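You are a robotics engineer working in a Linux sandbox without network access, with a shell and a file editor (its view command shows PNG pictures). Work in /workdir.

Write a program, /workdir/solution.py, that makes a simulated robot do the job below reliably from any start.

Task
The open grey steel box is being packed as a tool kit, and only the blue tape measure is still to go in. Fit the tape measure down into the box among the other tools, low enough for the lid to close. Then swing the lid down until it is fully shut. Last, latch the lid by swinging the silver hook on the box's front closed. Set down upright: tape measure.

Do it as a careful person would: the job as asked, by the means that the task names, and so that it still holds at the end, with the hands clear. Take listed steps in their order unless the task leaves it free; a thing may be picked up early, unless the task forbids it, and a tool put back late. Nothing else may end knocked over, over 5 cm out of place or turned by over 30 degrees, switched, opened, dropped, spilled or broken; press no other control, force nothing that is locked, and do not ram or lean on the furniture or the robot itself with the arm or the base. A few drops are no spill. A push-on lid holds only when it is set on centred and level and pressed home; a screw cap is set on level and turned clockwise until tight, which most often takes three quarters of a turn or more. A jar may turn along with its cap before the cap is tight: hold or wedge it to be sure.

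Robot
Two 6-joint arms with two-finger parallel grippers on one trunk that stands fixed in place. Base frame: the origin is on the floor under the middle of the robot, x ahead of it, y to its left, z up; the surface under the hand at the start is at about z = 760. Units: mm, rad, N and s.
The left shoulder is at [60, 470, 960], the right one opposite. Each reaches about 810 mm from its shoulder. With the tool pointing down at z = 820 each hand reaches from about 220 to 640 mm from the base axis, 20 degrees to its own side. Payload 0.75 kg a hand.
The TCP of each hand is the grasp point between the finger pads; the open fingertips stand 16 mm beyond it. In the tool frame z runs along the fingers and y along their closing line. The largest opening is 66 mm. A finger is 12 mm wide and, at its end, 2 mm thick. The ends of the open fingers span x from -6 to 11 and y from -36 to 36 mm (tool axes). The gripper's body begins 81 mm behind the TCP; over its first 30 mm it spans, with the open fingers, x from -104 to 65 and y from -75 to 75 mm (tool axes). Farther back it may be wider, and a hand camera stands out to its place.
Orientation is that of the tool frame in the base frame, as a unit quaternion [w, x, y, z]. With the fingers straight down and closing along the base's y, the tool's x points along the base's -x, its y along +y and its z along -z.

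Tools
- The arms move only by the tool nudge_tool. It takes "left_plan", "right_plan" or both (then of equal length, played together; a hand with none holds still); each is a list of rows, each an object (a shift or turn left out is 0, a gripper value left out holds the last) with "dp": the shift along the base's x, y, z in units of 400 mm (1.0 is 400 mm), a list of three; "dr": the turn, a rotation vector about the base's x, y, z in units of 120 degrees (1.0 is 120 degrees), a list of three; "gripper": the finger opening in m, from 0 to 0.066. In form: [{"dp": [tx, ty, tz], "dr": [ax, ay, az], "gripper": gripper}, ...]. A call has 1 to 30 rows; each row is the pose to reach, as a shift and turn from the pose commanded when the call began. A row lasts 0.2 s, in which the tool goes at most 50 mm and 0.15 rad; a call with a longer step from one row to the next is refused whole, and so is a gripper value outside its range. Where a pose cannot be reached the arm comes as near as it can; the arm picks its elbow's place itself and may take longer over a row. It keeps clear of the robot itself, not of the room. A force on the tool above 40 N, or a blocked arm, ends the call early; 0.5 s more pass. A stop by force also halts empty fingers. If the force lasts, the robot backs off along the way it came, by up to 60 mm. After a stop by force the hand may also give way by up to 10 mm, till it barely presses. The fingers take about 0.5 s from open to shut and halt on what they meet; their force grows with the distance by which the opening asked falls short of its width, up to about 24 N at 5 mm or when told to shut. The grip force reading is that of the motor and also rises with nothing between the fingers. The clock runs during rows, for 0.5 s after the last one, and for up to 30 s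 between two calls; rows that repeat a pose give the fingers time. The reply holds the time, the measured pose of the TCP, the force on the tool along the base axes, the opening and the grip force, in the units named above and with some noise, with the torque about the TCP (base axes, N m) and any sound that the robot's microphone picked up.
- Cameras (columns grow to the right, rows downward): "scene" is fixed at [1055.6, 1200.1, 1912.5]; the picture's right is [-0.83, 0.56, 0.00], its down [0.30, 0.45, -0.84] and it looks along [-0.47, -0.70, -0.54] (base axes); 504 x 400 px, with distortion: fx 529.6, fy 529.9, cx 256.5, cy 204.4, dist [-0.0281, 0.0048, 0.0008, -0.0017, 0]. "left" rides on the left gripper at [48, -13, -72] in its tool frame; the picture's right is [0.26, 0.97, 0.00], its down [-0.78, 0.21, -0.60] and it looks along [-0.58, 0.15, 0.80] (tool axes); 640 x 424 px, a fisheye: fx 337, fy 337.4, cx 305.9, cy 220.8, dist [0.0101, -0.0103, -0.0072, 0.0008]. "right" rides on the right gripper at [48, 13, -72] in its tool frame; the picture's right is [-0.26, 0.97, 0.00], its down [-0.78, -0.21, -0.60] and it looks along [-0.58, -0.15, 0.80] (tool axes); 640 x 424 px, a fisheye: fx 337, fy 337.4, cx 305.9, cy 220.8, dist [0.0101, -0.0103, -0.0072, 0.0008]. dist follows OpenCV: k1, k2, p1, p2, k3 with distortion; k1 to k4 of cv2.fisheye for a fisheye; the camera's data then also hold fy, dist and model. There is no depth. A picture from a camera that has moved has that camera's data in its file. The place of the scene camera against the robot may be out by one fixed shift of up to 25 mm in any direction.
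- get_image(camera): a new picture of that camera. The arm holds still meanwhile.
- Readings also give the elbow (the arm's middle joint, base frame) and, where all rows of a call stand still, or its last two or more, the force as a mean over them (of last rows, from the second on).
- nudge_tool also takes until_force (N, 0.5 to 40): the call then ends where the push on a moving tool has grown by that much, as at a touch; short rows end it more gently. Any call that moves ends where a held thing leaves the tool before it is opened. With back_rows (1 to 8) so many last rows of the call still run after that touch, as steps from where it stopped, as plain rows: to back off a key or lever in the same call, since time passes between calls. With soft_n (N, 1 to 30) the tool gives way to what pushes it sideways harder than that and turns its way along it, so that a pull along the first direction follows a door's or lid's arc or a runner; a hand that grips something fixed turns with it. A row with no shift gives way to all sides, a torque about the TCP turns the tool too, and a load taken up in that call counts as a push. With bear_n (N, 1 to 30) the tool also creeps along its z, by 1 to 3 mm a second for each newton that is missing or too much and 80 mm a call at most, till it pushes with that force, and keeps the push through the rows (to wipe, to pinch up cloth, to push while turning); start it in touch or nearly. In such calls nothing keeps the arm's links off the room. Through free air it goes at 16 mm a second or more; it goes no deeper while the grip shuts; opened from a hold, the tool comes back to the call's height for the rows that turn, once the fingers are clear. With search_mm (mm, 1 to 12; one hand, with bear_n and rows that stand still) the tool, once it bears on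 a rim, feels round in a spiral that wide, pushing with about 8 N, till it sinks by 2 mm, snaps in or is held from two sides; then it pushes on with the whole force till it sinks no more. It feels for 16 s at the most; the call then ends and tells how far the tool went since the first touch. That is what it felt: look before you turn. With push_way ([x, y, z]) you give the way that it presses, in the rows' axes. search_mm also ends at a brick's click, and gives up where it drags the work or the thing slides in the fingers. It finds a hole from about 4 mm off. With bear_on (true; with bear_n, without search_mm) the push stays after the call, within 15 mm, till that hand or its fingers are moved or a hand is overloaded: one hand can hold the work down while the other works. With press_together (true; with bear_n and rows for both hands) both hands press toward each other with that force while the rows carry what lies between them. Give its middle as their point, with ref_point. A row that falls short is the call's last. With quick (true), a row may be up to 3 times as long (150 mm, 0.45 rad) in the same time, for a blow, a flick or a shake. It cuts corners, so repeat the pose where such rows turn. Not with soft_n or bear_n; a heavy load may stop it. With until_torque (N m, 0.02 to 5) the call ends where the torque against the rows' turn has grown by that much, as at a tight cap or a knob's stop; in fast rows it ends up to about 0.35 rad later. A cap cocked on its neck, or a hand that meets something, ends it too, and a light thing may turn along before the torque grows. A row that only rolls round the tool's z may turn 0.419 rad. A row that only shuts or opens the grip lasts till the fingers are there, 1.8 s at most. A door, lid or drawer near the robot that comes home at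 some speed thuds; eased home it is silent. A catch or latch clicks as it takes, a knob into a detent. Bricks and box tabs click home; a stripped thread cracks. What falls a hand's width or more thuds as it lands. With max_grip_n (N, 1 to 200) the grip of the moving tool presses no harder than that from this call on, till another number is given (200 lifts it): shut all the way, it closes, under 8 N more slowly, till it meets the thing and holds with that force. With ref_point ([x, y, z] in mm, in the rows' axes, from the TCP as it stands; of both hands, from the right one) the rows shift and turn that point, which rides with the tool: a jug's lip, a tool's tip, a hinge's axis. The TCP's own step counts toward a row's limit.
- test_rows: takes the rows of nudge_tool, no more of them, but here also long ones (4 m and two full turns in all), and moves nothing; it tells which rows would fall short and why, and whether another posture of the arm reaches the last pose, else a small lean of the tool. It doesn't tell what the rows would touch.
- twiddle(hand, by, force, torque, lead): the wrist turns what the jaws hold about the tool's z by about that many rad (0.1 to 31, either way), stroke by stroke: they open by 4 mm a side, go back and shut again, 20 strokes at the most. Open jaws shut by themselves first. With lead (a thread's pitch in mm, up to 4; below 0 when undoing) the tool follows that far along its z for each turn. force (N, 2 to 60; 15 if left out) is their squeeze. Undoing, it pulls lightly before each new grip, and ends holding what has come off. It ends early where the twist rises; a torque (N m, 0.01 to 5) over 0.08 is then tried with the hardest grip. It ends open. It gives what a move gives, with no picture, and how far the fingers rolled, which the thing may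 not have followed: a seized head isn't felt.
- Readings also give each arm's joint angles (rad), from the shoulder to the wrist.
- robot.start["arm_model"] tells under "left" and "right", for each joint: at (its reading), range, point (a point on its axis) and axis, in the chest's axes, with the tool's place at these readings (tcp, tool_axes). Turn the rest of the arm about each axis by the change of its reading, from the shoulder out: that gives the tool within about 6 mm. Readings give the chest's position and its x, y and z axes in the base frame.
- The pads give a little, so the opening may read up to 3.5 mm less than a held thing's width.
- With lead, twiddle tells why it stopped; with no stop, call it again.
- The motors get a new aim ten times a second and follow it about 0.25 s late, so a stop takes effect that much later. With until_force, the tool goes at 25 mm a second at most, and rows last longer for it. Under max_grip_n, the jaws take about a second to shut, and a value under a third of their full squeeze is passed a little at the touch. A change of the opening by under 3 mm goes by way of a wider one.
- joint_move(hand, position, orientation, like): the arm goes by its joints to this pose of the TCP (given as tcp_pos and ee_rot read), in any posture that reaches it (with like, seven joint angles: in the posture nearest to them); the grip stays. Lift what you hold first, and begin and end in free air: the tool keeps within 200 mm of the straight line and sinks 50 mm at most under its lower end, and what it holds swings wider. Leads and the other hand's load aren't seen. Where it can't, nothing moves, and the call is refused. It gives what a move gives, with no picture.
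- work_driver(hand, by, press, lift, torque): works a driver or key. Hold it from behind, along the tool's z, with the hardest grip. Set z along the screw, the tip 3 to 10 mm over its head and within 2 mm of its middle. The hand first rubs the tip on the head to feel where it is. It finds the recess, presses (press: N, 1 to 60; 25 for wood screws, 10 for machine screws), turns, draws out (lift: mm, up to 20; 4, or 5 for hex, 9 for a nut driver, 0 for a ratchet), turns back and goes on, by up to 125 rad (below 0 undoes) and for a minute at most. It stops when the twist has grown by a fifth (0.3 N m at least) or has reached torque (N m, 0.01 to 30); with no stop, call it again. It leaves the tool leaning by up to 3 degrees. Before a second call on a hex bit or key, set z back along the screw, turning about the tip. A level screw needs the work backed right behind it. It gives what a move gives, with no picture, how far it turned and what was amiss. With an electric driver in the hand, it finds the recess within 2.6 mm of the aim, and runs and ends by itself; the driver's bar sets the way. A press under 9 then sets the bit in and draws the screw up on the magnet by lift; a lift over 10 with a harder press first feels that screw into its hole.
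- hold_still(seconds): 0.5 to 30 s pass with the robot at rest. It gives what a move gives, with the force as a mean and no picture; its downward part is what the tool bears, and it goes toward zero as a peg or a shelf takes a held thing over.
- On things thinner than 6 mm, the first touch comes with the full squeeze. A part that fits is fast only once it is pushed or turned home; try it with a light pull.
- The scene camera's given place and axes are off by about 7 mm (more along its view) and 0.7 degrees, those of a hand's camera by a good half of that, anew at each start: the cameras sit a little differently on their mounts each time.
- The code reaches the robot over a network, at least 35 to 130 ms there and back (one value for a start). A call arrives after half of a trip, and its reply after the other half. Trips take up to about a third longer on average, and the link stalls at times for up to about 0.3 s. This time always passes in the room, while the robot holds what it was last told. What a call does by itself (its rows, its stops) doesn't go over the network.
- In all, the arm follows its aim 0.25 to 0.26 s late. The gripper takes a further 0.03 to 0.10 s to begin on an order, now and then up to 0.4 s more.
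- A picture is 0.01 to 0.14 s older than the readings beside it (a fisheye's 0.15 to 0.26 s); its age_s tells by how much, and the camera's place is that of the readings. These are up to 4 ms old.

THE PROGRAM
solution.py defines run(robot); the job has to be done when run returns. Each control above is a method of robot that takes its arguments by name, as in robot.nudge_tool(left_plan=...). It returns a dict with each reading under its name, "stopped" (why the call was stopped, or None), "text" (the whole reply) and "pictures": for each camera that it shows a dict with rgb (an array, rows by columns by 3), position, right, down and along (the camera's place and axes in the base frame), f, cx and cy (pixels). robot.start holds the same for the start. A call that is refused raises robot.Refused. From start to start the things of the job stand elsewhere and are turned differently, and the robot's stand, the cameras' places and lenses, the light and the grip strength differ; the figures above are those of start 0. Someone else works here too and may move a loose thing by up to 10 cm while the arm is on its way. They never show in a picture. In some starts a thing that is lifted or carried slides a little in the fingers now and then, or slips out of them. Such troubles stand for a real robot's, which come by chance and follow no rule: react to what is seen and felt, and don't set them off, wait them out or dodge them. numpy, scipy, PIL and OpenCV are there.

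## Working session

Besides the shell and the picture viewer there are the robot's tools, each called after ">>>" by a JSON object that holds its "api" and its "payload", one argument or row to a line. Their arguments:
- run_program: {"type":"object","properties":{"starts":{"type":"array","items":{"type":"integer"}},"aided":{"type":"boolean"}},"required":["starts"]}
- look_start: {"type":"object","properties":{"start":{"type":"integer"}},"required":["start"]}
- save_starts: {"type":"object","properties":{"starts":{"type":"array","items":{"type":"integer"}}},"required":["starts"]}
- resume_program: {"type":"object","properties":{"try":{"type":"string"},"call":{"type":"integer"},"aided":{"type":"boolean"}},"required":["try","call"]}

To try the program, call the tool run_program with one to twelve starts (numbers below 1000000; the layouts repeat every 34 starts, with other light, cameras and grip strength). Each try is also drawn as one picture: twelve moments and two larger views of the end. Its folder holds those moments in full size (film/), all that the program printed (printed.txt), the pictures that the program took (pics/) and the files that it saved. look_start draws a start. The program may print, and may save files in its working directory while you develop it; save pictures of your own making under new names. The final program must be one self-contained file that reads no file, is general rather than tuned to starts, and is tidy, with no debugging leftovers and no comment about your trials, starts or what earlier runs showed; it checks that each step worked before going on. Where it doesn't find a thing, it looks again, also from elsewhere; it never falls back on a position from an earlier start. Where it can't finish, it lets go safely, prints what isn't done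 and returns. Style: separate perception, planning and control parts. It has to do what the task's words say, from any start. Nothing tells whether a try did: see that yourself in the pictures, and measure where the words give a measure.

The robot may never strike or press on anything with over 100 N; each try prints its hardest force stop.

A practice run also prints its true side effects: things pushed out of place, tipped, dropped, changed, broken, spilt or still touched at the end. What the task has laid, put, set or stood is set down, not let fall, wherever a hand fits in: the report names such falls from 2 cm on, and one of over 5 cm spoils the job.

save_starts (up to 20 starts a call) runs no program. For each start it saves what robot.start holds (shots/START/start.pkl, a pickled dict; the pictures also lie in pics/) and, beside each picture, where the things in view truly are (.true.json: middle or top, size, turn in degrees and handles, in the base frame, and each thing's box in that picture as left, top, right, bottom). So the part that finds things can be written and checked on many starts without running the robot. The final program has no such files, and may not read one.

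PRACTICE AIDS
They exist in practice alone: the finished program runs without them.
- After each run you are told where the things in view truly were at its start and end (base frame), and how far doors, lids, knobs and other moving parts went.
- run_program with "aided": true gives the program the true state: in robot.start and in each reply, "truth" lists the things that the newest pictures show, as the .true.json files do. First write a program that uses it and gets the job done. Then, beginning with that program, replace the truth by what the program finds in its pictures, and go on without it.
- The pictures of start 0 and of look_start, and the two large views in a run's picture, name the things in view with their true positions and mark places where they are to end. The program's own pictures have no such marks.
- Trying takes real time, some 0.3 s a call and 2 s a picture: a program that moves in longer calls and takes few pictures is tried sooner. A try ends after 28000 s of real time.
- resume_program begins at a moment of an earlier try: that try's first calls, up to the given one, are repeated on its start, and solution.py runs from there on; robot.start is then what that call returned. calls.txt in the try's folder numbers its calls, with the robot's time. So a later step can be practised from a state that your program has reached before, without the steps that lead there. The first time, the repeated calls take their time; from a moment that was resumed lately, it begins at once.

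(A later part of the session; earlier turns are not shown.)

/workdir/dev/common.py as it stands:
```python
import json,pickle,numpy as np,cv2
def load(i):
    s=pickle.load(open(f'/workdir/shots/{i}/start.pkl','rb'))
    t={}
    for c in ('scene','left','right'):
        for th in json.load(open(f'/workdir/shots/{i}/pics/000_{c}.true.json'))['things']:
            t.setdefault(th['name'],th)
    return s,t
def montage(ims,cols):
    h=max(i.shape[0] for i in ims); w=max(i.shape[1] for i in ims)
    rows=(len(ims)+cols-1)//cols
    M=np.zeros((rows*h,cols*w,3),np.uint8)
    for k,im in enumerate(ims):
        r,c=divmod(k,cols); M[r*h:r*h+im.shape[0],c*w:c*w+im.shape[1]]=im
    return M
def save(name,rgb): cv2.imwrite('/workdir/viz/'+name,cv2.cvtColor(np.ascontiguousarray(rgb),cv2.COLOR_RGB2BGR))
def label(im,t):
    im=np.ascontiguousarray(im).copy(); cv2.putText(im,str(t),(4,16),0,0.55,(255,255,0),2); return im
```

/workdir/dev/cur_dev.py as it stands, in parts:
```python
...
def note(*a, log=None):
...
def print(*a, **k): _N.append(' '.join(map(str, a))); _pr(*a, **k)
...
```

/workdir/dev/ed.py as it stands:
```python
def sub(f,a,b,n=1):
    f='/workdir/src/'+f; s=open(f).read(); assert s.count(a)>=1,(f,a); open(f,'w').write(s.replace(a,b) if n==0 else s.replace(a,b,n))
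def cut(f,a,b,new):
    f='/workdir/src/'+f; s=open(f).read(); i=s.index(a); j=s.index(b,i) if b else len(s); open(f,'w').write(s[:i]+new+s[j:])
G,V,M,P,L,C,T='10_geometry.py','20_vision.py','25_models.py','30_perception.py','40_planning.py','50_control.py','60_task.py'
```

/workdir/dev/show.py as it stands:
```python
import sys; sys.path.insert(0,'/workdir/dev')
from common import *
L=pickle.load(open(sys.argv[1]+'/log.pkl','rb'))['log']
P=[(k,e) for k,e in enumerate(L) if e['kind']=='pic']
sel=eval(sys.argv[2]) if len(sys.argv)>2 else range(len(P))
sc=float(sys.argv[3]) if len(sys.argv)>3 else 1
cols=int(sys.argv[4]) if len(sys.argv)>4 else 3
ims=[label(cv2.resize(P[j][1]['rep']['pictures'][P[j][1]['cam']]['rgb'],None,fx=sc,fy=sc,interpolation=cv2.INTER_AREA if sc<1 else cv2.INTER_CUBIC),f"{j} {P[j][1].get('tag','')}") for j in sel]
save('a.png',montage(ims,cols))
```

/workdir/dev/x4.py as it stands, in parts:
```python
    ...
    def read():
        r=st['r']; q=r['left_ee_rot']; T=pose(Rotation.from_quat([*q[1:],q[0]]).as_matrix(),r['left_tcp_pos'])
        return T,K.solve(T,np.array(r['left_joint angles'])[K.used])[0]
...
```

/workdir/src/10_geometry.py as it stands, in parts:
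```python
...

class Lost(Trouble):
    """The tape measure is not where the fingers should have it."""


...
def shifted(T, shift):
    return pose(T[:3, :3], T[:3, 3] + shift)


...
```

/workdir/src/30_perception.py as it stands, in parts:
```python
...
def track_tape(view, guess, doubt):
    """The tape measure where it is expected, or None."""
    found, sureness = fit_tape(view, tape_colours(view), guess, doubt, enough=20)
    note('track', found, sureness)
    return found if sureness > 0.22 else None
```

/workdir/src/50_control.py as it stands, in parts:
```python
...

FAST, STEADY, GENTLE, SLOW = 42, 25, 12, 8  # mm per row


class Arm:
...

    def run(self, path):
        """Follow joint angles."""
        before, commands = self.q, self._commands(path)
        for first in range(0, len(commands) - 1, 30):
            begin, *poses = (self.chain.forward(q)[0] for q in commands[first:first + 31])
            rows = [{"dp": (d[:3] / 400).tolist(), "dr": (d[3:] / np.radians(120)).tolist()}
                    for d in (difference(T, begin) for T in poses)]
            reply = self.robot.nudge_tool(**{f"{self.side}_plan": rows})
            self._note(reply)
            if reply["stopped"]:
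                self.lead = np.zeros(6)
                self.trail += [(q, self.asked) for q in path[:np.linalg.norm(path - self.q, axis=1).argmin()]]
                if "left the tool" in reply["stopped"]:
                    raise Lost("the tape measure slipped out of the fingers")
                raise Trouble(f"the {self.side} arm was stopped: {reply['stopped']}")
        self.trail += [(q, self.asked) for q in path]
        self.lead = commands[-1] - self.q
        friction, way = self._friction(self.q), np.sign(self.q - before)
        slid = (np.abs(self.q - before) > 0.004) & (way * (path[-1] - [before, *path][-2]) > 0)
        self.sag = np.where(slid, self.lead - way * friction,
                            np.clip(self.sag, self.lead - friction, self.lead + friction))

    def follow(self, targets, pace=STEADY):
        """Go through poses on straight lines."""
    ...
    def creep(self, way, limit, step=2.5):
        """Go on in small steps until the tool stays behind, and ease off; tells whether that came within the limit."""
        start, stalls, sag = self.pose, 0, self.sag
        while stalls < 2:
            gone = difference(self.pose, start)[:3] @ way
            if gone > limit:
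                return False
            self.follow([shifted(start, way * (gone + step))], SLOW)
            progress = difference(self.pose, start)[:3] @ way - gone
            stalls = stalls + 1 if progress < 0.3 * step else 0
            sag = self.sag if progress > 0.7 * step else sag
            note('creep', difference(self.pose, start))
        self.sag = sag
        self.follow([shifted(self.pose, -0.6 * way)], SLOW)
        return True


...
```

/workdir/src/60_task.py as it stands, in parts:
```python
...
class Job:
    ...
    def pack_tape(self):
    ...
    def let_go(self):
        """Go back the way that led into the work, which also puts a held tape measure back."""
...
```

```bash
cd /workdir; for d in runs/036*; do echo == $d; grep -E "truth|drag|TOPP|Looking|grasp merit|\] time" $d/notes.txt | cut -c1-150; done
```

```text
== runs/036_start14
6: truth ([330.0, 145.0, 793.0], -157.0, 1)
6: grasp merit 11.36 (66, 0, True, 0)
  [22] time_s: 41.1 stopped in row 2 (left hand): the held thing left the tool; the commanded pose is now the measured one
25: truth ([294.0, 147.0, 793.0], -154.0, 1)
25: grasp merit 11.95 (66, 0, True, 21)
45: drag [6.1 -76.7 -0.0] [4.4 -65.7 -1.6 0.9 0.4 -0.1] [-11.0, 29.7, 5.0]
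47: TOPPLED
49: truth ([301.0, 101.0, 776.0], -160.0, 90)
51: grasp merit 5.22 (66, 11, False, 0)
83: truth ([339.0, 146.0, 776.0], -50.0, 90)
85: grasp merit 7.14 (66, 11, True, 28)
119: truth ([349.0, 150.0, 793.0], 150.0, 1)
119: grasp merit 11.86 (66, 0, True, 0)
  [146] time_s: 275.9 stops so far: 1, the hardest at 40 N stopped in row 2 (left hand): the force on the tool passed its limit at 40 N (the readings 
== runs/036_start25
6: truth ([410.0, 176.0, 793.0], 148.0, 1)
6: grasp merit 11.93 (66, 0, True, 0)
30: truth ([293.0, 140.0, 776.0], 173.0, 90)
30: grasp merit 11.49 (66, 0, True, 15)
52: drag [-0.2 -30.7 -0.0] [3.8 -31.0 5.0 -1.1 -0.7 -0.4] [-5.5, 12.2, 10.3]
54: TOPPLED
56: truth ([299.0, 107.0, 776.0], 172.0, 90)
58: grasp merit -8 None
58: grasp merit 11.25 (66, 0, True, 15)
81: drag [0.4 50.5 0.0] [3.7 46.7 4.6 -0.6 -0.5 -0.1] [8.2, -10.8, -2.6]
85: truth ([303.0, 154.0, 776.0], 173.0, 90)
87: grasp merit 7.42 (66, 11, True, 28)
121: truth ([354.0, 192.0, 793.0], 7.0, 1)
121: grasp merit 11.56 (66, 0, True, 0)
162: truth ([262.0, -19.0, 797.0], -89.0, 1)
== runs/036_start28
6: truth ([284.0, 396.0, 793.0], 101.0, 1)
6: grasp merit 11.47 (66, 0, True, 0)
26: truth ([385.0, 358.0, 776.0], -81.0, 90)
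26: grasp merit 11.39 (66, 0, True, 15)
45: drag [-4.0 -50.4 -0.0] [1.2 -49.1 4.9 0.3 -0.3 0.5] [-13.2, 17.5, 8.4]
47: TOPPLED
49: truth ([386.0, 320.0, 776.0], -81.0, 90)
51: grasp merit 7.60 (66, 11, True, 28)
82: truth ([362.0, 344.0, 793.0], 167.0, 1)
82: grasp merit 11.91 (66, 0, True, 0)
117: truth ([288.0, 157.0, 797.0], 83.0, 1)
== runs/036_start5
6: truth ([269.0, 131.0, 793.0], -172.0, 1)
6: grasp merit 1.02 (58, 0, True, 24)
29: truth ([355.0, 167.0, 776.0], 146.0, 90)
29: grasp merit 11.15 (66, 0, True, 15)
50: drag [-0.1 -19.6 -0.0] [5.4 -16.8 5.1 -0.6 -0.4 0.3] [-8.1, 10.9, 9.9]
52: TOPPLED
54: truth ([362.0, 149.0, 776.0], 146.0, 90)
56: grasp merit -8 None
56: grasp merit 11.16 (66, 0, True, 15)
74: drag [0.1 40.6 0.0] [1.2 38.4 5.4 -0.7 -0.1 0.2] [11.1, -11.6, -2.2]
78: truth ([363.0, 187.0, 776.0], 146.0, 90)
80: grasp merit 7.11 (66, 11, True, 28)
  [97] time_s: 191.3 stopped in row 5 (left hand): the held thing left the tool; the commanded pose is now the measured one
Looking again: the tape measure slipped out of the fingers.
102: truth ([405.0, 133.0, 776.0], 11.0, 90)
104: grasp merit -8 None
104: grasp merit 8.60 (66, 0, False, 0)
125: drag [0.2 58.3 0.0] [-2.7 58.8 1.7 -0.2 -0.1 0.1] [12.8, -13.0, -4.4]
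129: truth ([405.0, 183.0, 776.0], 8.0, 90)
131: grasp merit 5.00 (66, 11, False, 0)
140: grasp merit 2.21 (66, 11, False, 16)
Looking again: the tape measure is not in the fingers.
158: truth ([434.0, 200.0, 776.0], -34.0, 90)
160: grasp merit 4.57 (66, 11, False, 0)
  [177] time_s: 369.9 stopped in row 8 (left hand): the held thing left the tool; the commanded pose is now the measured one
Looking again: the tape measure slipped out of the fingers.
181: truth ([414.0, 452.0, 776.0], 1.0, 90)
183: grasp merit 7.13 (66, 11, True, 28)
212: truth ([383.0, 472.0, 793.0], 6.0, 1)
212: grasp merit 11.95 (66, 0, True, 0)
245: truth ([333.0, 13.0, 797.0], -89.0, 1)
```

```bash
cd /workdir; sed -n '1,8p;/^119/,$p' runs/036_start14/notes.txt | cut -c1-170; sed -n '/^131/,/^158/p' runs/036_start5/notes.txt | cut -c1-150; python3 dev/show.py runs/036_start14 "[-4,-3,-2,-1]" 1 2
```

```text
1: box [389.7 -148.9 773.3 4.5]
3: track_box 0.53 0.53 [0.2 0.6 0.2 -0.0 0.0 0.1]
4: sight 0.71 274 [399.2 -146.2 760.9 4.5] [0.0 0.0 0.0 -2.1 1.2 2.1]
4: spot [-42.0 116.0 4.0] 0.01
6: sight 0.73 324 [400.7 -142.3 761.3 4.5] [0.0 0.0 0.0 -2.5 0.6 2.2]
6: find_tape [333.8 150.6 761.8 -155.7] 0.25 0.62
6: truth ([330.0, 145.0, 793.0], -157.0, 1)
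6: grasp merit 11.36 (66, 0, True, 0)
119: sight 0.69 286 [395.2 -164.6 761.4 4.5] [0.0 0.0 0.0 -2.9 1.4 0.7]
119: find_tape [350.6 151.0 762.3 148.6] 0.13 0.61
119: truth ([349.0, 150.0, 793.0], 150.0, 1)
119: now [-19.4 318.2 0.9 144.1] 0.00  lid 105.0 hook 70.0
119: grasp merit 11.86 (66, 0, True, 0)
122: sight 0.74 62 [394.7 -166.1 760.7 4.5] [0.0 0.0 0.0 -2.4 1.4 1.5]
122: track [350.7 148.6 762.3 148.3] 0.56
125: sight 0.77 26 [394.7 -166.1 760.7 4.5] [0.0 0.0 0.0 -2.4 1.4 1.5]
125: track [351.0 148.4 762.0 148.2] 0.53
126: at grasp [-0.4 2.0 -0.1 -0.0 0.2 0.1]
129: track [-1.1 -0.1 51.9 -0.1] 0.46
129: held [-2.1 -0.1 18.3] 0.79 31.50
133: track_box 0.36 0.54 [6.4 -15.9 0.3 -0.0 0.0 1.8]
134: sight 0.80 87 [402.5 -163.9 758.4 6.3] [0.0 0.0 0.0 -2.4 1.7 1.9]
134: track [1.0 -0.2 54.0 -0.2] 0.41
134: held [-0.8 -0.3 20.5] -0.68 31.50
136: above 134 [-1.4 0.1 -0.6 0.2 0.2 -0.3]
138: above 102 [-0.7 0.7 0.4 0.2 0.3 -0.1]
139: sight 0.81 90 [402.3 -163.5 757.2 6.3] [-0.0 -0.0 0.0 -2.2 1.9 2.7]
139: track [3.9 -0.2 57.7 -0.1] 0.41
139: held [0.1 -0.3 24.4] -4.16 31.40
141: above 55 [0.6 -0.4 -0.1 -0.2 -0.1 -0.2]
142: sight 0.75 52 [402.2 -163.8 758.1 6.3] [-0.0 -0.0 0.0 -1.8 2.0 3.0]
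142: track [2.6 -0.1 57.4 -0.1] 0.47
142: held [-0.6 -0.1 24.1] -3.10 31.40
143: above 10 [-1.0 -0.7 -0.5 -0.0 0.1 0.5]
144: creep [-0.8 1.1 -4.9 0.4 0.1 -0.0]
145: creep [0.3 -0.5 -7.1 -0.2 0.1 -0.0]
  [146] time_s: 275.9 stops so far: 1, the hardest at 40 N stopped in row 2 (left hand): the force on the tool passed its limit at 40 N (the readings are from after the s
FAIL the left arm was stopped: stopped in row 2 (left hand): the force on the tool passed its limit at 40 N (the readings are from after the stop); the commanded pose is 
131: sight 0.62 232 [368.6 -100.0 761.2 -0.2] [0.0 0.0 0.0 1.8 -1.7 0.5]
131: grasp merit 5.00 (66, 11, False, 0)
134: sight 0.75 116 [369.8 -98.4 760.4 -0.2] [0.0 0.0 0.0 0.7 -1.7 0.1]
134: track [399.4 218.1 779.9 8.2] 0.37
138: sight 0.74 19 [369.8 -98.4 760.4 -0.2] [0.0 0.0 0.0 0.7 -1.7 0.1]
138: track [397.6 219.2 778.9 7.9] 0.16
138: find_tape [399.7 219.5 777.0 -172.4] 92.79 0.35
140: grasp merit 2.21 (66, 11, False, 16)
144: sight 0.69 35 [371.0 -95.1 758.5 -0.2] [0.0 -0.0 0.0 0.4 -1.3 -0.2]
144: track [404.5 221.2 776.8 -177.5] 0.45
148: sight 0.84 13 [371.0 -95.1 758.5 -0.2] [0.0 -0.0 0.0 0.4 -1.3 -0.2]
148: track [406.7 221.4 776.5 177.2] 0.25
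150: at grasp [4.4 -3.8 11.4 -1.0 -1.3 -0.8]
Looking again: the tape measure is not in the fingers.
158: sight 0.69 241 [368.7 -98.9 760.9 -0.2] [0.0 0.0 0.0 0.8 -2.2 1.3]
```

View /workdir/viz/a.png

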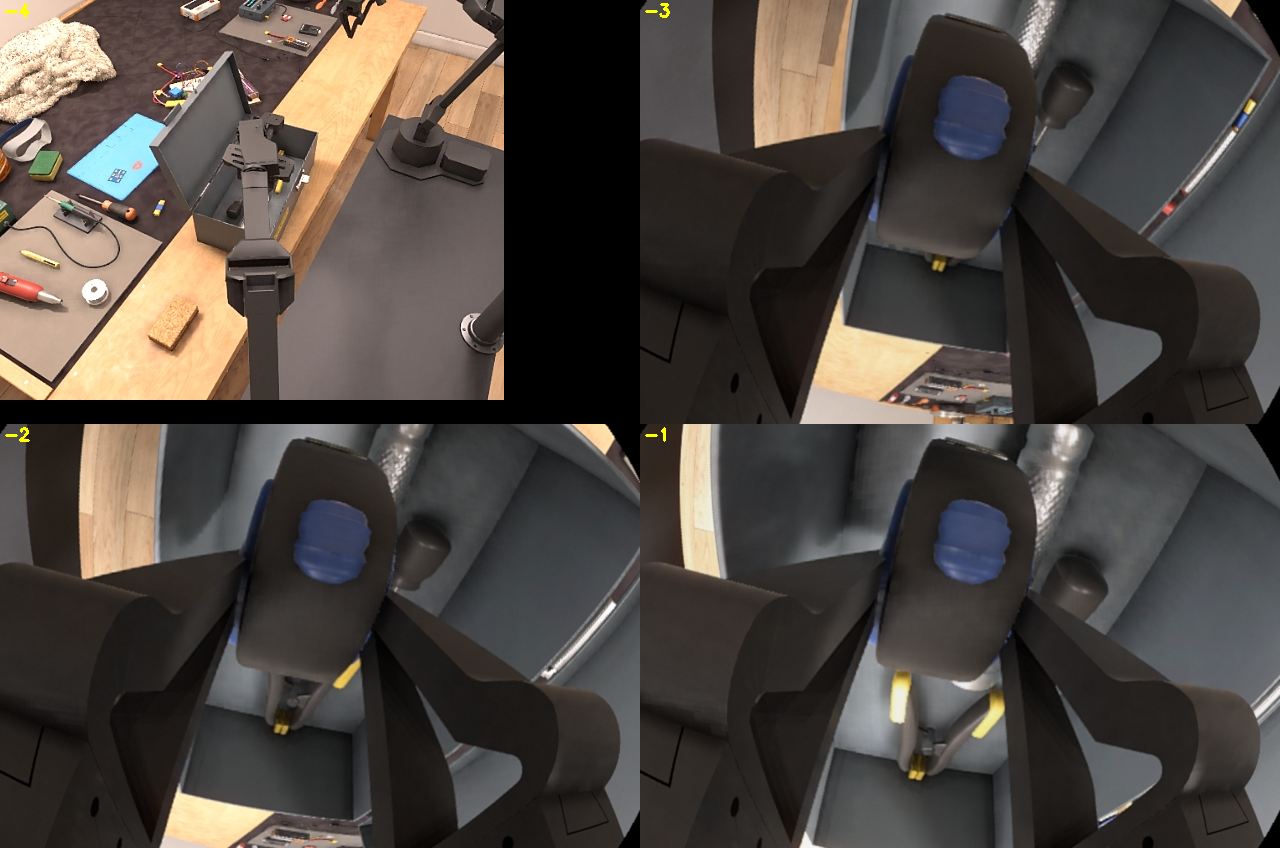

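```bash
cd /workdir; cat > dev/t45.py <<'E'
import sys,glob,pickle,numpy as np
np.set_printoptions(suppress=True,linewidth=200,precision=1)
d=pickle.load(open('/workdir/runs/036_start14/log.pkl','rb'))
for e in d['log'][134:148]:
    if e['kind']=='move': r=e['rep']; print(e['n'],r['left_tcp_pos'],r['left_contact_force'],np.round(r['left_joint angles'],2),np.array(e['kw']['left_plan'][-1].get('dp',[0]*3))*400,len(e['kw']['left_plan']))
out=[]
for r in sorted(sum((glob.glob('/workdir/runs/%s*'%p) for p in ('019','023','028','03[0-24-6]')),[])):
    try: d=pickle.load(open(r+'/log.pkl','rb'))
    except Exception: continue
    N=open(r+'/notes.txt').read().split('\n'); F=[]
    for e in d['log']:
        if e['kind']=='move':
            h='left' if 'left_plan' in e['kw'] else 'right'
            F.append((round(float(np.linalg.norm(e['rep'][h+'_contact_force']))),e['n'],e['rep'][h+'_contact_force']))
    f=max(F); tag=[l.split()[1] for l in N if l.startswith('%d:'%f[1])]
    out.append((f[0],r[-12:],f[1],f[2],tag[:1]))
for o in sorted(out)[::-1][:22]: print(*o)
print(np.median([o[0] for o in out]),len(out))
E
python3 dev/t45.py
```

```text
135 [350.5, -53.1, 948.9] [4.1, -7.3, 4.8] [ 1.1  0.8  0.   0.6  0.1  1.5 -0.5] [ 10.8   3.6 -12.6] 2
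136 [347.0, -53.4, 949.8] [11.9, -19.5, -2.7] [ 1.1  0.8  0.   0.6  0.1  1.5 -0.5] [-7.2 -1.1 30.6] 2
137 [348.6, -57.0, 922.3] [-17.5, 30.7, -8.9] [ 1.1  0.9  0.   0.6  0.   1.5 -0.4] [  4.4  -4.1 -53. ] 4
138 [347.7, -52.8, 918.8] [-17.2, 30.0, -9.2] [ 1.1  0.9  0.   0.6  0.   1.5 -0.4] [ 0.1  5.6 -4.3] 2
140 [348.1, -49.5, 876.0] [2.2, -2.9, 3.3] [ 1.1  0.9  0.   0.7  0.   1.4 -0.5] [ -1.4   0.9 -48.4] 5
141 [348.8, -52.9, 873.9] [-17.3, 30.4, -5.4] [ 1.1  0.9  0.   0.7  0.   1.4 -0.5] [ 1.  -4.7  3.1] 2
143 [346.8, -53.2, 829.1] [-16.3, 32.1, -3.4] [ 1.1  1.1  0.   0.6 -0.   1.4 -0.4] [ -1.    0.1 -44.4] 5
144 [346.0, -52.1, 824.2] [-8.1, 14.2, 0.3] [ 1.1  1.1  0.   0.6 -0.   1.4 -0.4] [-1.   1.8 -7.5] 2
145 [347.1, -53.7, 822.0] [9.8, -18.4, 8.9] [ 1.1  1.1  0.   0.6 -0.   1.4 -0.4] [ 1.7 -0.5 -2.5] 2
146 [347.2, -53.3, 822.4] [-13.1, 24.1, -3.6] [ 1.1  1.1  0.   0.6 -0.   1.4 -0.4] [ 2.4 -5.1 27.3] 2
40 /031_start60 25 [19.4, -34.4, 3.7] []
39 /019_start58 26 [21.1, -32.9, 1.9] ['above']
37 /019_start64 25 [15.7, -34.0, 0.2] []
36 s/036_start5 230 [19.1, -30.1, 0.9] ['above']
36 /036_start14 143 [-16.3, 32.1, -3.4] ['above']
36 /030_start98 25 [-13.7, 31.3, -10.2] ['above']
36 /030_start94 23 [-17.4, 30.0, -10.9] ['above']
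36 /030_start92 34 [-17.6, 30.8, -2.9] ['above']
35 /031_start14 26 [-16.9, 29.6, -6.9] ['above']
35 /030_start99 20 [-15.1, 30.1, -9.8] []
34 s/035_start2 108 [-22.1, 23.8, -10.6] []
34 /036_start25 140 [12.6, -31.8, 1.8] []
33 034_start104 48 [-32.8, 6.1, 0.0] []
33 030_start101 24 [17.1, -28.4, 0.2] ['above']
32 s/032_start2 20 [-21.9, 21.9, -9.6] []
32 /034_start85 49 [29.3, -12.8, 0.7] []
32 /028_start75 40 [18.5, -25.6, -0.3] []
31 s/032_start5 23 [-13.9, 25.8, -9.0] ['above']
31 /031_start75 23 [19.0, -24.6, 0.9] ['above']
31 /028_start81 25 [14.5, -27.5, 1.2] ['above']
30 s/031_start5 20 [15.0, -25.7, -1.8] []
30 034_start106 27 [17.6, -23.8, -0.4] ['above']
27.0 69
```

```bash
cd /workdir; cat > dev/t46.py <<'E'
import sys,glob,pickle,numpy as np
np.set_printoptions(suppress=True,linewidth=200,precision=2)
P=[]; low=[]
for r in sorted(sum((glob.glob('/workdir/runs/%s*'%p) for p in ('018','019','023','028','03[0-24-6]')),[])):
    try: d=pickle.load(open(r+'/log.pkl','rb'))
    except Exception: continue
    N=open(r+'/notes.txt').read().split('\n'); ph={}
    for l in N:
        w=l.split()
        if len(w)>1 and w[0][:-1].isdigit(): ph.setdefault(w[1],[]).append(int(w[0][:-1]))
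    Q=[]
    for e in d['log']:
        if e['kind']=='move':
            h='left' if 'left_plan' in e['kw'] else 'right'
            P.append((e['rep'][h+'_joint angles'][3],np.linalg.norm(e['rep'][h+'_contact_force']))); Q.append((P[-1][0],e['n'],h))
    if 'down' in ph and 'above' in ph:
        dn=ph['down'][-1]; a=ph['above'][-4]
        low.append((round([q for q in Q if q[1]==dn][0][0],2),r[-11:],'above %.2f'%min(q[0] for q in Q if a-4<=q[1]<=dn),'before %.2f'%min(q[0] for q in Q if q[1]<a-4),'after %.2f'%min([q[0] for q in Q if q[1]>dn+3]+[9]), [l.split()[-1] for l in N if ': down' in l][-1]))
P=np.array(P)
for a in np.r_[0.5:1.2:0.05]:
    m=(P[:,0]>=a)&(P[:,0]<a+.05)
    if m.sum(): print('%.2f'%a,m.sum(),np.round(np.percentile(P[m,1],[50,90,100])))
for l in sorted(low)[:14]: print(*l)
print(len(low), 'after', sorted(l[4] for l in low)[:12], 'before', sorted(l[3] for l in low)[:12])
E
python3 dev/t46.py
```

```text
Traceback (most recent call last):
  File "/workdir/dev/t46.py", line 18, in <module>
    low.append((round([q for q in Q if q[1]==dn][0][0],2),r[-11:],'above %.2f'%min(q[0] for q in Q if a-4<=q[1]<=dn),'before %.2f'%min(q[0] for q in Q if q[1]<a-4),'after %.2f'%min([q[0] for q in Q if q[1]>dn+3]+[9]), [l.split()[-1] for l in N if ': down' in l][-1]))
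                                                                               ~~~^^^^^^^^^^^^^^^^^^^^^^^^^^^^^^^^^^
ValueError: min() iterable argument is empty
```

```bash
cd /workdir; sed -i "s/if 'down' in ph and 'above' in ph:/if 'down' in ph and len(ph.get('above',[]))>3 and ph['down'][-1]>ph['above'][-1]:/" dev/t46.py; python3 dev/t46.py
```

```text
0.55 6 [27. 34. 36.]
0.60 28 [23. 36. 38.]
0.65 26 [30. 36. 37.]
0.70 27 [20. 38. 40.]
0.75 21 [25. 34. 35.]
0.80 39 [22. 32. 37.]
0.85 24 [ 9. 28. 33.]
0.90 47 [22. 30. 33.]
0.95 59 [20. 30. 32.]
1.00 75 [11. 26. 31.]
1.05 98 [16. 25. 31.]
1.10 96 [11. 25. 29.]
1.15 115 [11. 23. 27.]
0.55 019_start58 above 0.55 before 0.81 after 0.72 -89.8]
0.61 030_start92 above 0.59 before 0.69 after 0.66 3.44
0.7 031_start14 above 0.64 before 0.67 after 0.79 1.14
0.82 031_start60 above 0.70 before 0.74 after 0.84 0.30
0.9 030_start94 above 0.65 before 0.99 after 0.87 1.08
1.0 019_start64 above 0.66 before 0.96 after 1.02 -89.7]
1.01 018_start41 above 0.71 before 1.22 after 0.94 89.8]
1.01 030_start98 above 0.69 before 1.04 after 0.81 0.89
1.05 /036_start5 above 0.78 before 0.85 after 0.98 1.09
1.06 030_start99 above 0.76 before 1.17 after 0.94 0.65
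1.07 30_start101 above 0.82 before 1.14 after 0.89 0.28
1.09 018_start38 above 0.80 before 1.10 after 1.06 90.4]
1.1 /032_start5 above 0.84 before 0.85 after 0.99 0.53
1.1 030_start90 above 0.83 before 1.20 after 0.94 0.62
74 after ['after 0.66', 'after 0.72', 'after 0.72', 'after 0.79', 'after 0.81', 'after 0.84', 'after 0.87', 'after 0.89', 'after 0.94', 'after 0.94', 'after 0.94', 'after 0.96'] before ['before 0.67', 'before 0.69', 'before 0.74', 'before 0.77', 'before 0.78', 'before 0.81', 'before 0.85', 'before 0.85', 'before 0.85', 'before 0.92', 'before 0.96', 'before 0.97']
```

```bash
cd /workdir; cp solution.py dev/cur_dev.py; bash dev/final.sh > /dev/null; cat > dev/t47.py <<'E'
import sys,glob,pickle,time; sys.path.insert(0,'/workdir'); sys.path.insert(0,'/workdir/dev')
from solution import *
from common import save,montage,label
d=pickle.load(open('/workdir/runs/036_start5/log.pkl','rb')); ims=[]
for n in (134,138,144,148):
    e=d['log'][n-1]; ims.append(label(e['rep']['pictures']['left']['rgb'],n))
save('a.png',montage(ims,2))
E
python3 dev/t47.py; for r in 022 024 026 027 028 029 032 034 035 036; do grep -H ": track \[" runs/$r*/notes.txt; done | awk '{print $NF,$1,$3,$4,$5}' | sort -n | head -24 | sed 's/runs.//; s/.notes.txt//' | tr '\n' '|'
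```

```text
0.00 024_start5:49: [47.0 -0.3 31.0|0.00 024_start5:89: [426.0 461.3 776.0|0.00 024_start6:68: [358.9 305.1 779.0|0.00 027_start25:38: [289.9 160.7 778.8|0.00 032_start6:172: [47.7 0.2 33.9|0.00 032_start6:70: [393.8 293.2 782.0|0.01 026_start5:68: [432.0 394.6 777.7|0.04 024_start2:50: [1.8 -0.7 -12.8|0.05 024_start2:46: [-0.5 -0.7 -14.7|0.10 024_start3:45: [-13.0 -0.5 -12.0|0.11 024_start6:118: [-1.3 -0.7 54.1|0.16 036_start5:138: [397.6 219.2 778.9|0.17 035_start19:20: [-0.8 -0.6 62.6|0.19 024_start19:19: [1.3 -0.6 63.8|0.19 024_start2:34: [500.8 298.3 802.8|0.21 032_start0:57: [2.8 -0.7 53.8|0.23 027_start37:42: [29.3 -0.7 35.2|0.24 022_start2:6: [535.1 334.3 758.4|0.24 024_start3:49: [-12.6 -0.5 -12.1|0.24 027_start25:47: [356.5 121.9 775.5|0.24 034_start85:32: [350.5 297.1 777.4|0.24 035_start3:69: [-39.3 0.8 34.3|0.25 022_start2:10: [534.4 333.4 759.8|0.25 027_start19:32: [391.3 278.0 776.8|
```

View /workdir/viz/a.png

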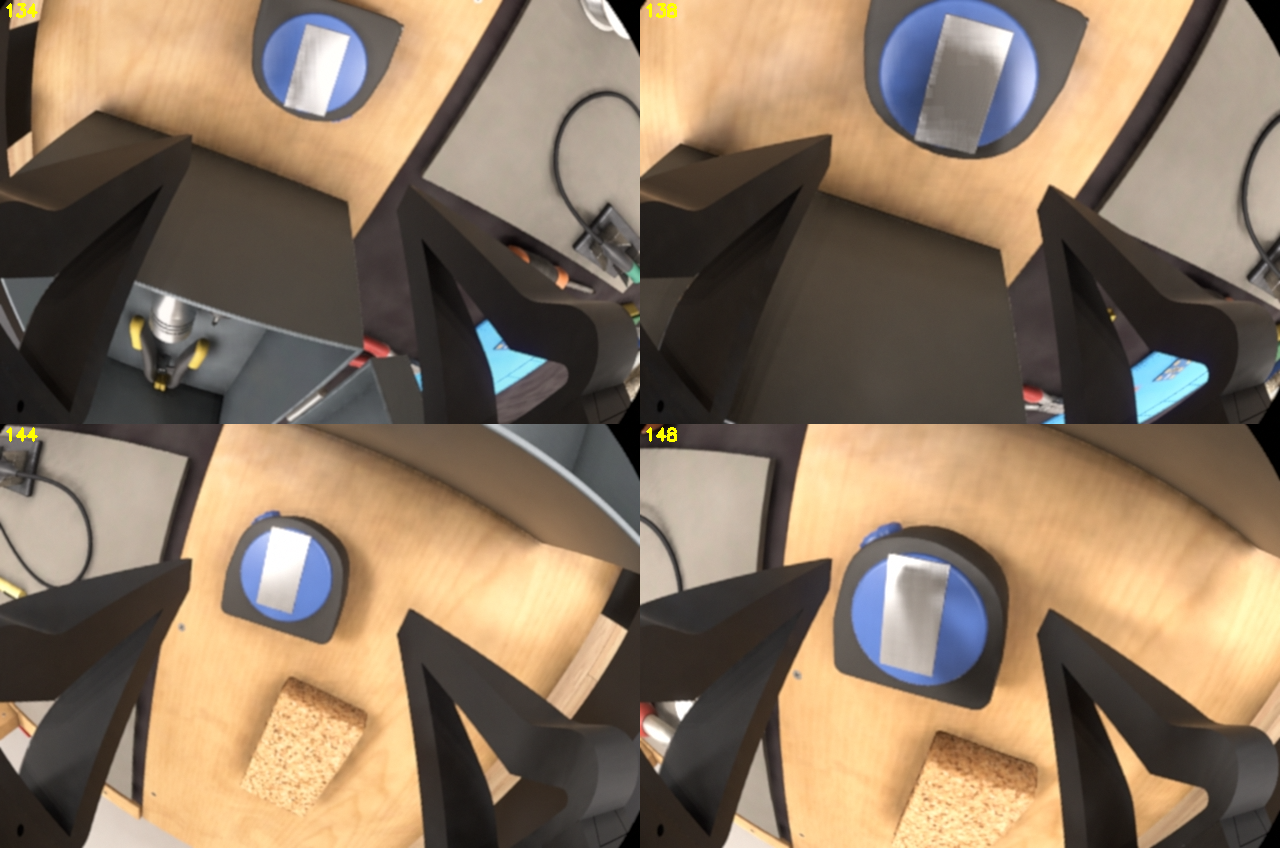

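```bash
cd /workdir; python3 - <<'E'
import sys; sys.path.insert(0,'/workdir/dev')
from ed import *
sub(P,'sureness > 0.22','sureness > 0.15')
sub(G,'class Lost(Trouble):','''class Stopped(Trouble):
    """A move was ended by force."""


class Lost(Trouble):''')
sub(C,'''    def run(self, path):
        """Follow joint angles."""
''','''    def run(self, path, retries=2):
        """Follow joint angles. On a stretched arm friction alone can read as a stopping force, so it tries again."""
''')
cut(C,'''                self.trail += [(q, self.asked) for q in path[:np.linalg''','''        self.trail += [(q, self.asked) for q in path]''','''                done = np.linalg.norm(path - self.q, axis=1).argmin()
                self.trail += [(q, self.asked) for q in path[:done]]
                if "left the tool" in reply["stopped"]:
                    raise Lost("the tape measure slipped out of the fingers")
                if retries and self.q[2] < STRETCHED:
                    return self.run(path[done:], retries - 1)
                raise Stopped(f"the {self.side} arm was stopped: {reply['stopped']}")
''')
sub(C,'''FAST, STEADY, GENTLE, SLOW = 42, 25, 12, 8  # mm per row
''','''FAST, STEADY, GENTLE, SLOW = 42, 25, 12, 8  # mm per row
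STRETCHED = 1.0  # the elbow's angle, in rad
''')
sub(C,'''            self.follow([shifted(start, way * (gone + step))], SLOW)
''','''            try:
                self.follow([shifted(start, way * (gone + step))], SLOW)
            except Stopped:
                break
''')
E
sed -n '/    def run/,/    def follow/p' src/50_control.py; bash dev/final.sh
cat > dev/e15.py <<'E'

_lc=Job.choose_spot
def choose_spot(self,arm):
    s=_lc(self,arm); note('spot moved'); return s-np.array([0,14,0])
Job.choose_spot=choose_spot
def run(robot):
    job=Job(robot)
    try: job.pack_tape(); print('packed')
    except Trouble as t: print('FAIL',t); job.let_go()
E
bash dev/mk.sh dev/e15.py
```

```text
    def run(self, path, retries=2):
        """Follow joint angles. On a stretched arm friction alone can read as a stopping force, so it tries again."""
        before, commands = self.q, self._commands(path)
        for first in range(0, len(commands) - 1, 30):
            begin, *poses = (self.chain.forward(q)[0] for q in commands[first:first + 31])
            rows = [{"dp": (d[:3] / 400).tolist(), "dr": (d[3:] / np.radians(120)).tolist()}
                    for d in (difference(T, begin) for T in poses)]
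            reply = self.robot.nudge_tool(**{f"{self.side}_plan": rows})
            self._note(reply)
            if reply["stopped"]:
                self.lead = np.zeros(6)
                done = np.linalg.norm(path - self.q, axis=1).argmin()
                self.trail += [(q, self.asked) for q in path[:done]]
                if "left the tool" in reply["stopped"]:
                    raise Lost("the tape measure slipped out of the fingers")
                if retries and self.q[2] < STRETCHED:
                    return self.run(path[done:], retries - 1)
                raise Stopped(f"the {self.side} arm was stopped: {reply['stopped']}")
        self.trail += [(q, self.asked) for q in path]
        self.lead = commands[-1] - self.q
        friction, way = self._friction(self.q), np.sign(self.q - before)
        slid = (np.abs(self.q - before) > 0.004) & (way * (path[-1] - [before, *path][-2]) > 0)
        self.sag = np.where(slid, self.lead - way * friction,
                            np.clip(self.sag, self.lead - friction, self.lead + friction))

    def follow(self, targets, pace=STEADY):
1552 lines
once: []
[]
```

>>> {"api": "run_program", "payload": {
  "starts": [14,58,92,60],
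  "aided": true
}}

```text
start 14: the program ran to its end; ended at 74 s after 41 calls; force stops 0; side effects: none; picture: runs/037_start14/film.png
truly, at the start (base frame, mm): tape measure middle [330.0, 145.0, 793.0], turned -157.0 degrees; safe box top [395.0, -147.0, 764.0], turned -86.0 degrees; battery box lid middle [542.0, -135.0, 980.0], turned to 105.0 degrees (shut 0.0, open 105.0); battery box hook middle [288.0, -180.0, 857.0], turned to 70.0 degrees (shut 0.0, open 70.0); sanding block middle [400.0, 260.0, 775.0], turned -90.0 degrees
truly, at the end (base frame, mm): tape measure middle [354.0, -54.0, 797.0], turned 95.0 degrees; safe box top [395.0, -147.0, 764.0], turned -86.0 degrees; battery box lid middle [542.0, -135.0, 980.0], turned to 105.0 degrees (shut 0.0, open 105.0); battery box hook middle [288.0, -180.0, 857.0], turned to 70.0 degrees (shut 0.0, open 70.0); torch middle [388.0, -57.0, 786.0], turned -86.0 degrees; stubby screwdriver middle [434.0, -89.0, 780.0], turned -86.0 degrees; steel battery box middle [395.0, -147.0, 821.0], turned -86.0 degrees; sanding block middle [400.0, 260.0, 775.0], turned -90.0 degrees; spring clamp middle [424.0, -252.0, 776.0], turned -86.0 degrees; plug adapter middle [631.0, -3.0, 764.0], turned -75.0 degrees
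truly, parts that move: battery box lid turns from 0 (shut) to 105 (open) degrees: 105 at the start, 105 to 105 on the way, 105 at the end; battery box hook turns from 0 (shut) to 70 (open) degrees: 70 at the start, 70 to 70 on the way, 70 at the end
packed

start 58: the program ran to its end; ended at 76 s after 42 calls; force stops 0; side effects: none; picture: runs/037_start58/film.png
truly, at the start (base frame, mm): tape measure middle [308.0, 168.0, 793.0], turned 5.0 degrees; safe box top [386.0, -142.0, 764.0], turned -95.0 degrees; battery box lid middle [533.0, -152.0, 980.0], turned to 105.0 degrees (shut 0.0, open 105.0); battery box hook middle [276.0, -159.0, 857.0], turned to 70.0 degrees (shut 0.0, open 70.0); sanding block middle [400.0, 260.0, 775.0], turned -90.0 degrees
truly, at the end (base frame, mm): tape measure middle [353.0, -51.0, 797.0], turned -94.0 degrees; safe box top [386.0, -142.0, 764.0], turned -95.0 degrees; battery box lid middle [533.0, -152.0, 980.0], turned to 105.0 degrees (shut 0.0, open 105.0); battery box hook middle [276.0, -159.0, 857.0], turned to 70.0 degrees (shut 0.0, open 70.0); torch middle [393.0, -52.0, 786.0], turned -94.0 degrees; steel battery box middle [386.0, -142.0, 821.0], turned -95.0 degrees; stubby screwdriver middle [433.0, -91.0, 780.0], turned -95.0 degrees; sanding block middle [400.0, 260.0, 775.0], turned -90.0 degrees; spring clamp middle [399.0, -250.0, 776.0], turned -95.0 degrees; pliers middle [635.0, -133.0, 768.0], turned -8.0 degrees
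truly, parts that move: battery box lid turns from 0 (shut) to 105 (open) degrees: 105 at the start, 105 to 105 on the way, 105 at the end; battery box hook turns from 0 (shut) to 70 (open) degrees: 70 at the start, 70 to 70 on the way, 70 at the end
packed

start 92: the program ran to its end; ended at 92 s after 55 calls; force stops 4, the hardest at 40 N; side effects: none; picture: runs/037_start92/film.png
truly, at the start (base frame, mm): tape measure middle [308.0, 168.0, 793.0], turned 5.0 degrees; safe box top [386.0, -142.0, 764.0], turned -95.0 degrees; battery box lid middle [533.0, -152.0, 980.0], turned to 105.0 degrees (shut 0.0, open 105.0); battery box hook middle [276.0, -159.0, 857.0], turned to 70.0 degrees (shut 0.0, open 70.0); sanding block middle [400.0, 260.0, 775.0], turned -90.0 degrees
truly, at the end (base frame, mm): tape measure middle [352.0, -59.0, 797.0], turned -94.0 degrees; safe box top [386.0, -142.0, 764.0], turned -95.0 degrees; battery box lid middle [533.0, -152.0, 980.0], turned to 105.0 degrees (shut 0.0, open 105.0); battery box hook middle [276.0, -159.0, 857.0], turned to 70.0 degrees (shut 0.0, open 70.0); torch middle [393.0, -52.0, 786.0], turned -95.0 degrees; steel battery box middle [386.0, -142.0, 821.0], turned -95.0 degrees; stubby screwdriver middle [433.0, -91.0, 780.0], turned -95.0 degrees; sanding block middle [400.0, 260.0, 775.0], turned -90.0 degrees; spring clamp middle [399.0, -250.0, 776.0], turned -95.0 degrees; pliers middle [635.0, -133.0, 768.0], turned -8.0 degrees
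truly, parts that move: battery box lid turns from 0 (shut) to 105 (open) degrees: 105 at the start, 105 to 105 on the way, 105 at the end; battery box hook turns from 0 (shut) to 70 (open) degrees: 70 at the start, 70 to 70 on the way, 70 at the end
packed

start 60: the program ran to its end; ended at 80 s after 41 calls; force stops 0; side effects: none; picture: runs/037_start60/film.png
truly, at the start (base frame, mm): tape measure middle [493.0, 205.0, 793.0], turned 97.0 degrees; safe box top [385.0, -105.0, 764.0], turned -85.0 degrees; battery box lid middle [532.0, -92.0, 980.0], turned to 105.0 degrees (shut 0.0, open 105.0); battery box hook middle [279.0, -139.0, 857.0], turned to 70.0 degrees (shut 0.0, open 70.0); sanding block middle [400.0, 260.0, 775.0], turned -90.0 degrees
truly, at the end (base frame, mm): tape measure middle [336.0, -26.0, 797.0], turned -85.0 degrees; safe box top [385.0, -105.0, 764.0], turned -85.0 degrees; battery box lid middle [532.0, -92.0, 980.0], turned to 105.0 degrees (shut 0.0, open 105.0); battery box hook middle [279.0, -139.0, 857.0], turned to 70.0 degrees (shut 0.0, open 70.0); torch middle [378.0, -15.0, 786.0], turned -85.0 degrees; steel battery box middle [385.0, -105.0, 821.0], turned -85.0 degrees; stubby screwdriver middle [424.0, -47.0, 780.0], turned -85.0 degrees; spring clamp middle [415.0, -209.0, 776.0], turned -85.0 degrees; sanding block middle [400.0, 260.0, 775.0], turned -90.0 degrees
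truly, parts that move: battery box lid turns from 0 (shut) to 105 (open) degrees: 105 at the start, 105 to 105 on the way, 105 at the end; battery box hook turns from 0 (shut) to 70 (open) degrees: 70 at the start, 70 to 70 on the way, 70 at the end; hot air switch slides from 0 (shut) to 10 (open) mm: 0 at the start, 0 to 0 on the way, 0 at the end
packed
```

```bash
cd /workdir; for d in runs/037*; do echo == $d; grep -E "above|down|Looking|FAIL|\] time" $d/notes.txt | cut -c1-150; done
```

```text
== runs/037_start14
23: above 134 [0.5 0.6 0.1 -0.0 -0.4 -0.3]
24: above 102 [1.0 0.5 -0.6 0.2 0.1 0.1]
26: above 55 [0.1 0.3 0.9 -0.5 -0.3 -0.2]
30: above 10 [1.7 0.5 0.9 -0.1 -0.2 0.2]
36: down [-37.3 97.1 12.4 90.3] 6.10
== runs/037_start58
25: above 134 [0.4 -0.2 0.5 -0.2 -0.3 -0.5]
26: above 102 [0.3 -0.3 0.1 0.0 -0.1 0.4]
29: above 55 [0.1 0.0 -2.0 0.2 -0.2 0.2]
32: above 10 [-0.1 -0.6 1.0 -0.2 -0.2 -0.1]
37: down [-40.4 87.3 14.7 -90.0] 7.31
== runs/037_start60
24: above 134 [1.3 0.3 -1.3 0.1 -0.2 0.0]
25: above 102 [-0.9 0.6 -1.0 0.2 0.0 0.0]
27: above 55 [0.9 -1.0 1.2 -0.3 -0.4 0.1]
32: above 10 [0.2 1.9 2.5 -0.1 -0.3 0.2]
36: down [-42.5 88.7 14.7 -90.3] 0.74
== runs/037_start92
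  [26] time_s: 54.4 stops so far: 1, the hardest at 40 N stopped in row 2 (left hand): the force on the tool passed its limit at 40 N (the readings ar
  [29] time_s: 58.1 stops so far: 2, the hardest at 40 N stopped in row 2 (left hand): the force on the tool passed its limit at 40 N (the readings ar
30: above 134 [1.6 -0.8 -0.7 -0.2 -0.5 0.0]
  [34] time_s: 64.5 stops so far: 3, the hardest at 40 N stopped in row 2 (left hand): the force on the tool passed its limit at 40 N (the readings ar
35: above 102 [0.4 -0.3 0.3 -0.1 -0.1 0.1]
40: above 55 [0.2 0.1 -1.1 0.3 -0.2 -0.4]
  [45] time_s: 79.8 stops so far: 4, the hardest at 40 N stopped in row 3 (left hand): the force on the tool passed its limit at 40 N (the readings ar
46: above 10 [0.3 -1.8 3.8 -0.2 0.1 0.2]
50: down [-40.3 81.1 12.6 -89.9] 9.97
```

```bash
cd /workdir && cat dev/final.sh && bash dev/final.sh && wc -l solution.py && head -60 solution.py
```

```text
#!/bin/bash
cd /workdir
cat src/*.py | grep -v -E '^\s*note\(' > solution.py
python3 - <<'PY'
import ast,re,collections
s=open('/workdir/solution.py').read(); t=ast.parse(s)
print(len(s.split('\n')),'lines')
for k,l in enumerate(s.split('\n'),1):
    if len(l)>120: print('long',k,len(l),l.strip()[:50])
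W=collections.Counter(re.findall(r'[A-Za-z_]\w*',s))
names={n.name for n in ast.walk(t) if isinstance(n,(ast.FunctionDef,ast.ClassDef))}|{n.id for n in ast.walk(t) if isinstance(n,ast.Name)}|{n.attr for n in ast.walk(t) if isinstance(n,ast.Attribute) and isinstance(n.ctx,ast.Store)}
import builtins
print('once:',sorted(n for n in names if W[n]==1 and not hasattr(builtins,n)))
for f in ast.walk(t):
    if isinstance(f,ast.FunctionDef):
        st={n.id for n in ast.walk(f) if isinstance(n,ast.Name) and isinstance(n.ctx,ast.Store)}|{a.arg for a in f.args.args}
        ld={n.id for n in ast.walk(f) if isinstance(n,ast.Name) and isinstance(n.ctx,ast.Load)}
        if st-ld-{'_','self'}: print('unused in',f.name,st-ld-{'_','self'})
        top={n.name for n in t.body if isinstance(n,(ast.FunctionDef,ast.ClassDef))}
        if st&top: print('shadow in',f.name,st&top)
print(re.findall(r'.*\b(?:note\(|tr\(|truth|open\().*',s))
PY
1552 lines
once: []
[]
1551 solution.py
"""Packs the tape measure into the steel box, shuts the lid and closes the hook.

The arms' readings are some degrees off, so each step is steered by the hand's own camera: wire models of the
box, the tape measure and the fingers are fitted to its pictures, and the hand is placed relative to them.

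Parts: geometry, perception, planning, control, and the job that joins them.
"""

from copy import copy
from itertools import groupby, product
from typing import NamedTuple

import cv2
import numpy as np
from scipy.spatial.transform import Rotation


class Trouble(Exception):
    """A step could not be done."""


class Stopped(Trouble):
    """A move was ended by force."""


class Lost(Trouble):
    """The tape measure is not where the fingers should have it."""


# ----------------------------------------------------------------------------
# Geometry: poses are 4 x 4 matrices, lengths are in mm
# ----------------------------------------------------------------------------

X, Y, Z = np.eye(3)


def unit(v):
    v = np.asarray(v, float)
    return v / np.linalg.norm(v)


def turn(axis, degrees):
    return Rotation.from_rotvec(unit(axis) * np.radians(degrees)).as_matrix()


def between(a, b):
    """The angle between two directions, in degrees."""
    return float(np.degrees(np.arccos(np.clip(unit(a) @ unit(b), -1, 1))))


def toward(a, b, limit=180):
    """The least turn that takes one direction to another, or as much of it as the limit allows."""
    return turn(np.cross(a, b) + 1e-9, min(between(a, b), limit))


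def pose(rotation=np.eye(3), position=(0, 0, 0)):
    T = np.eye(4)
    T[:3, :3] = rotation
    T[:3, 3] = position
    return T
```

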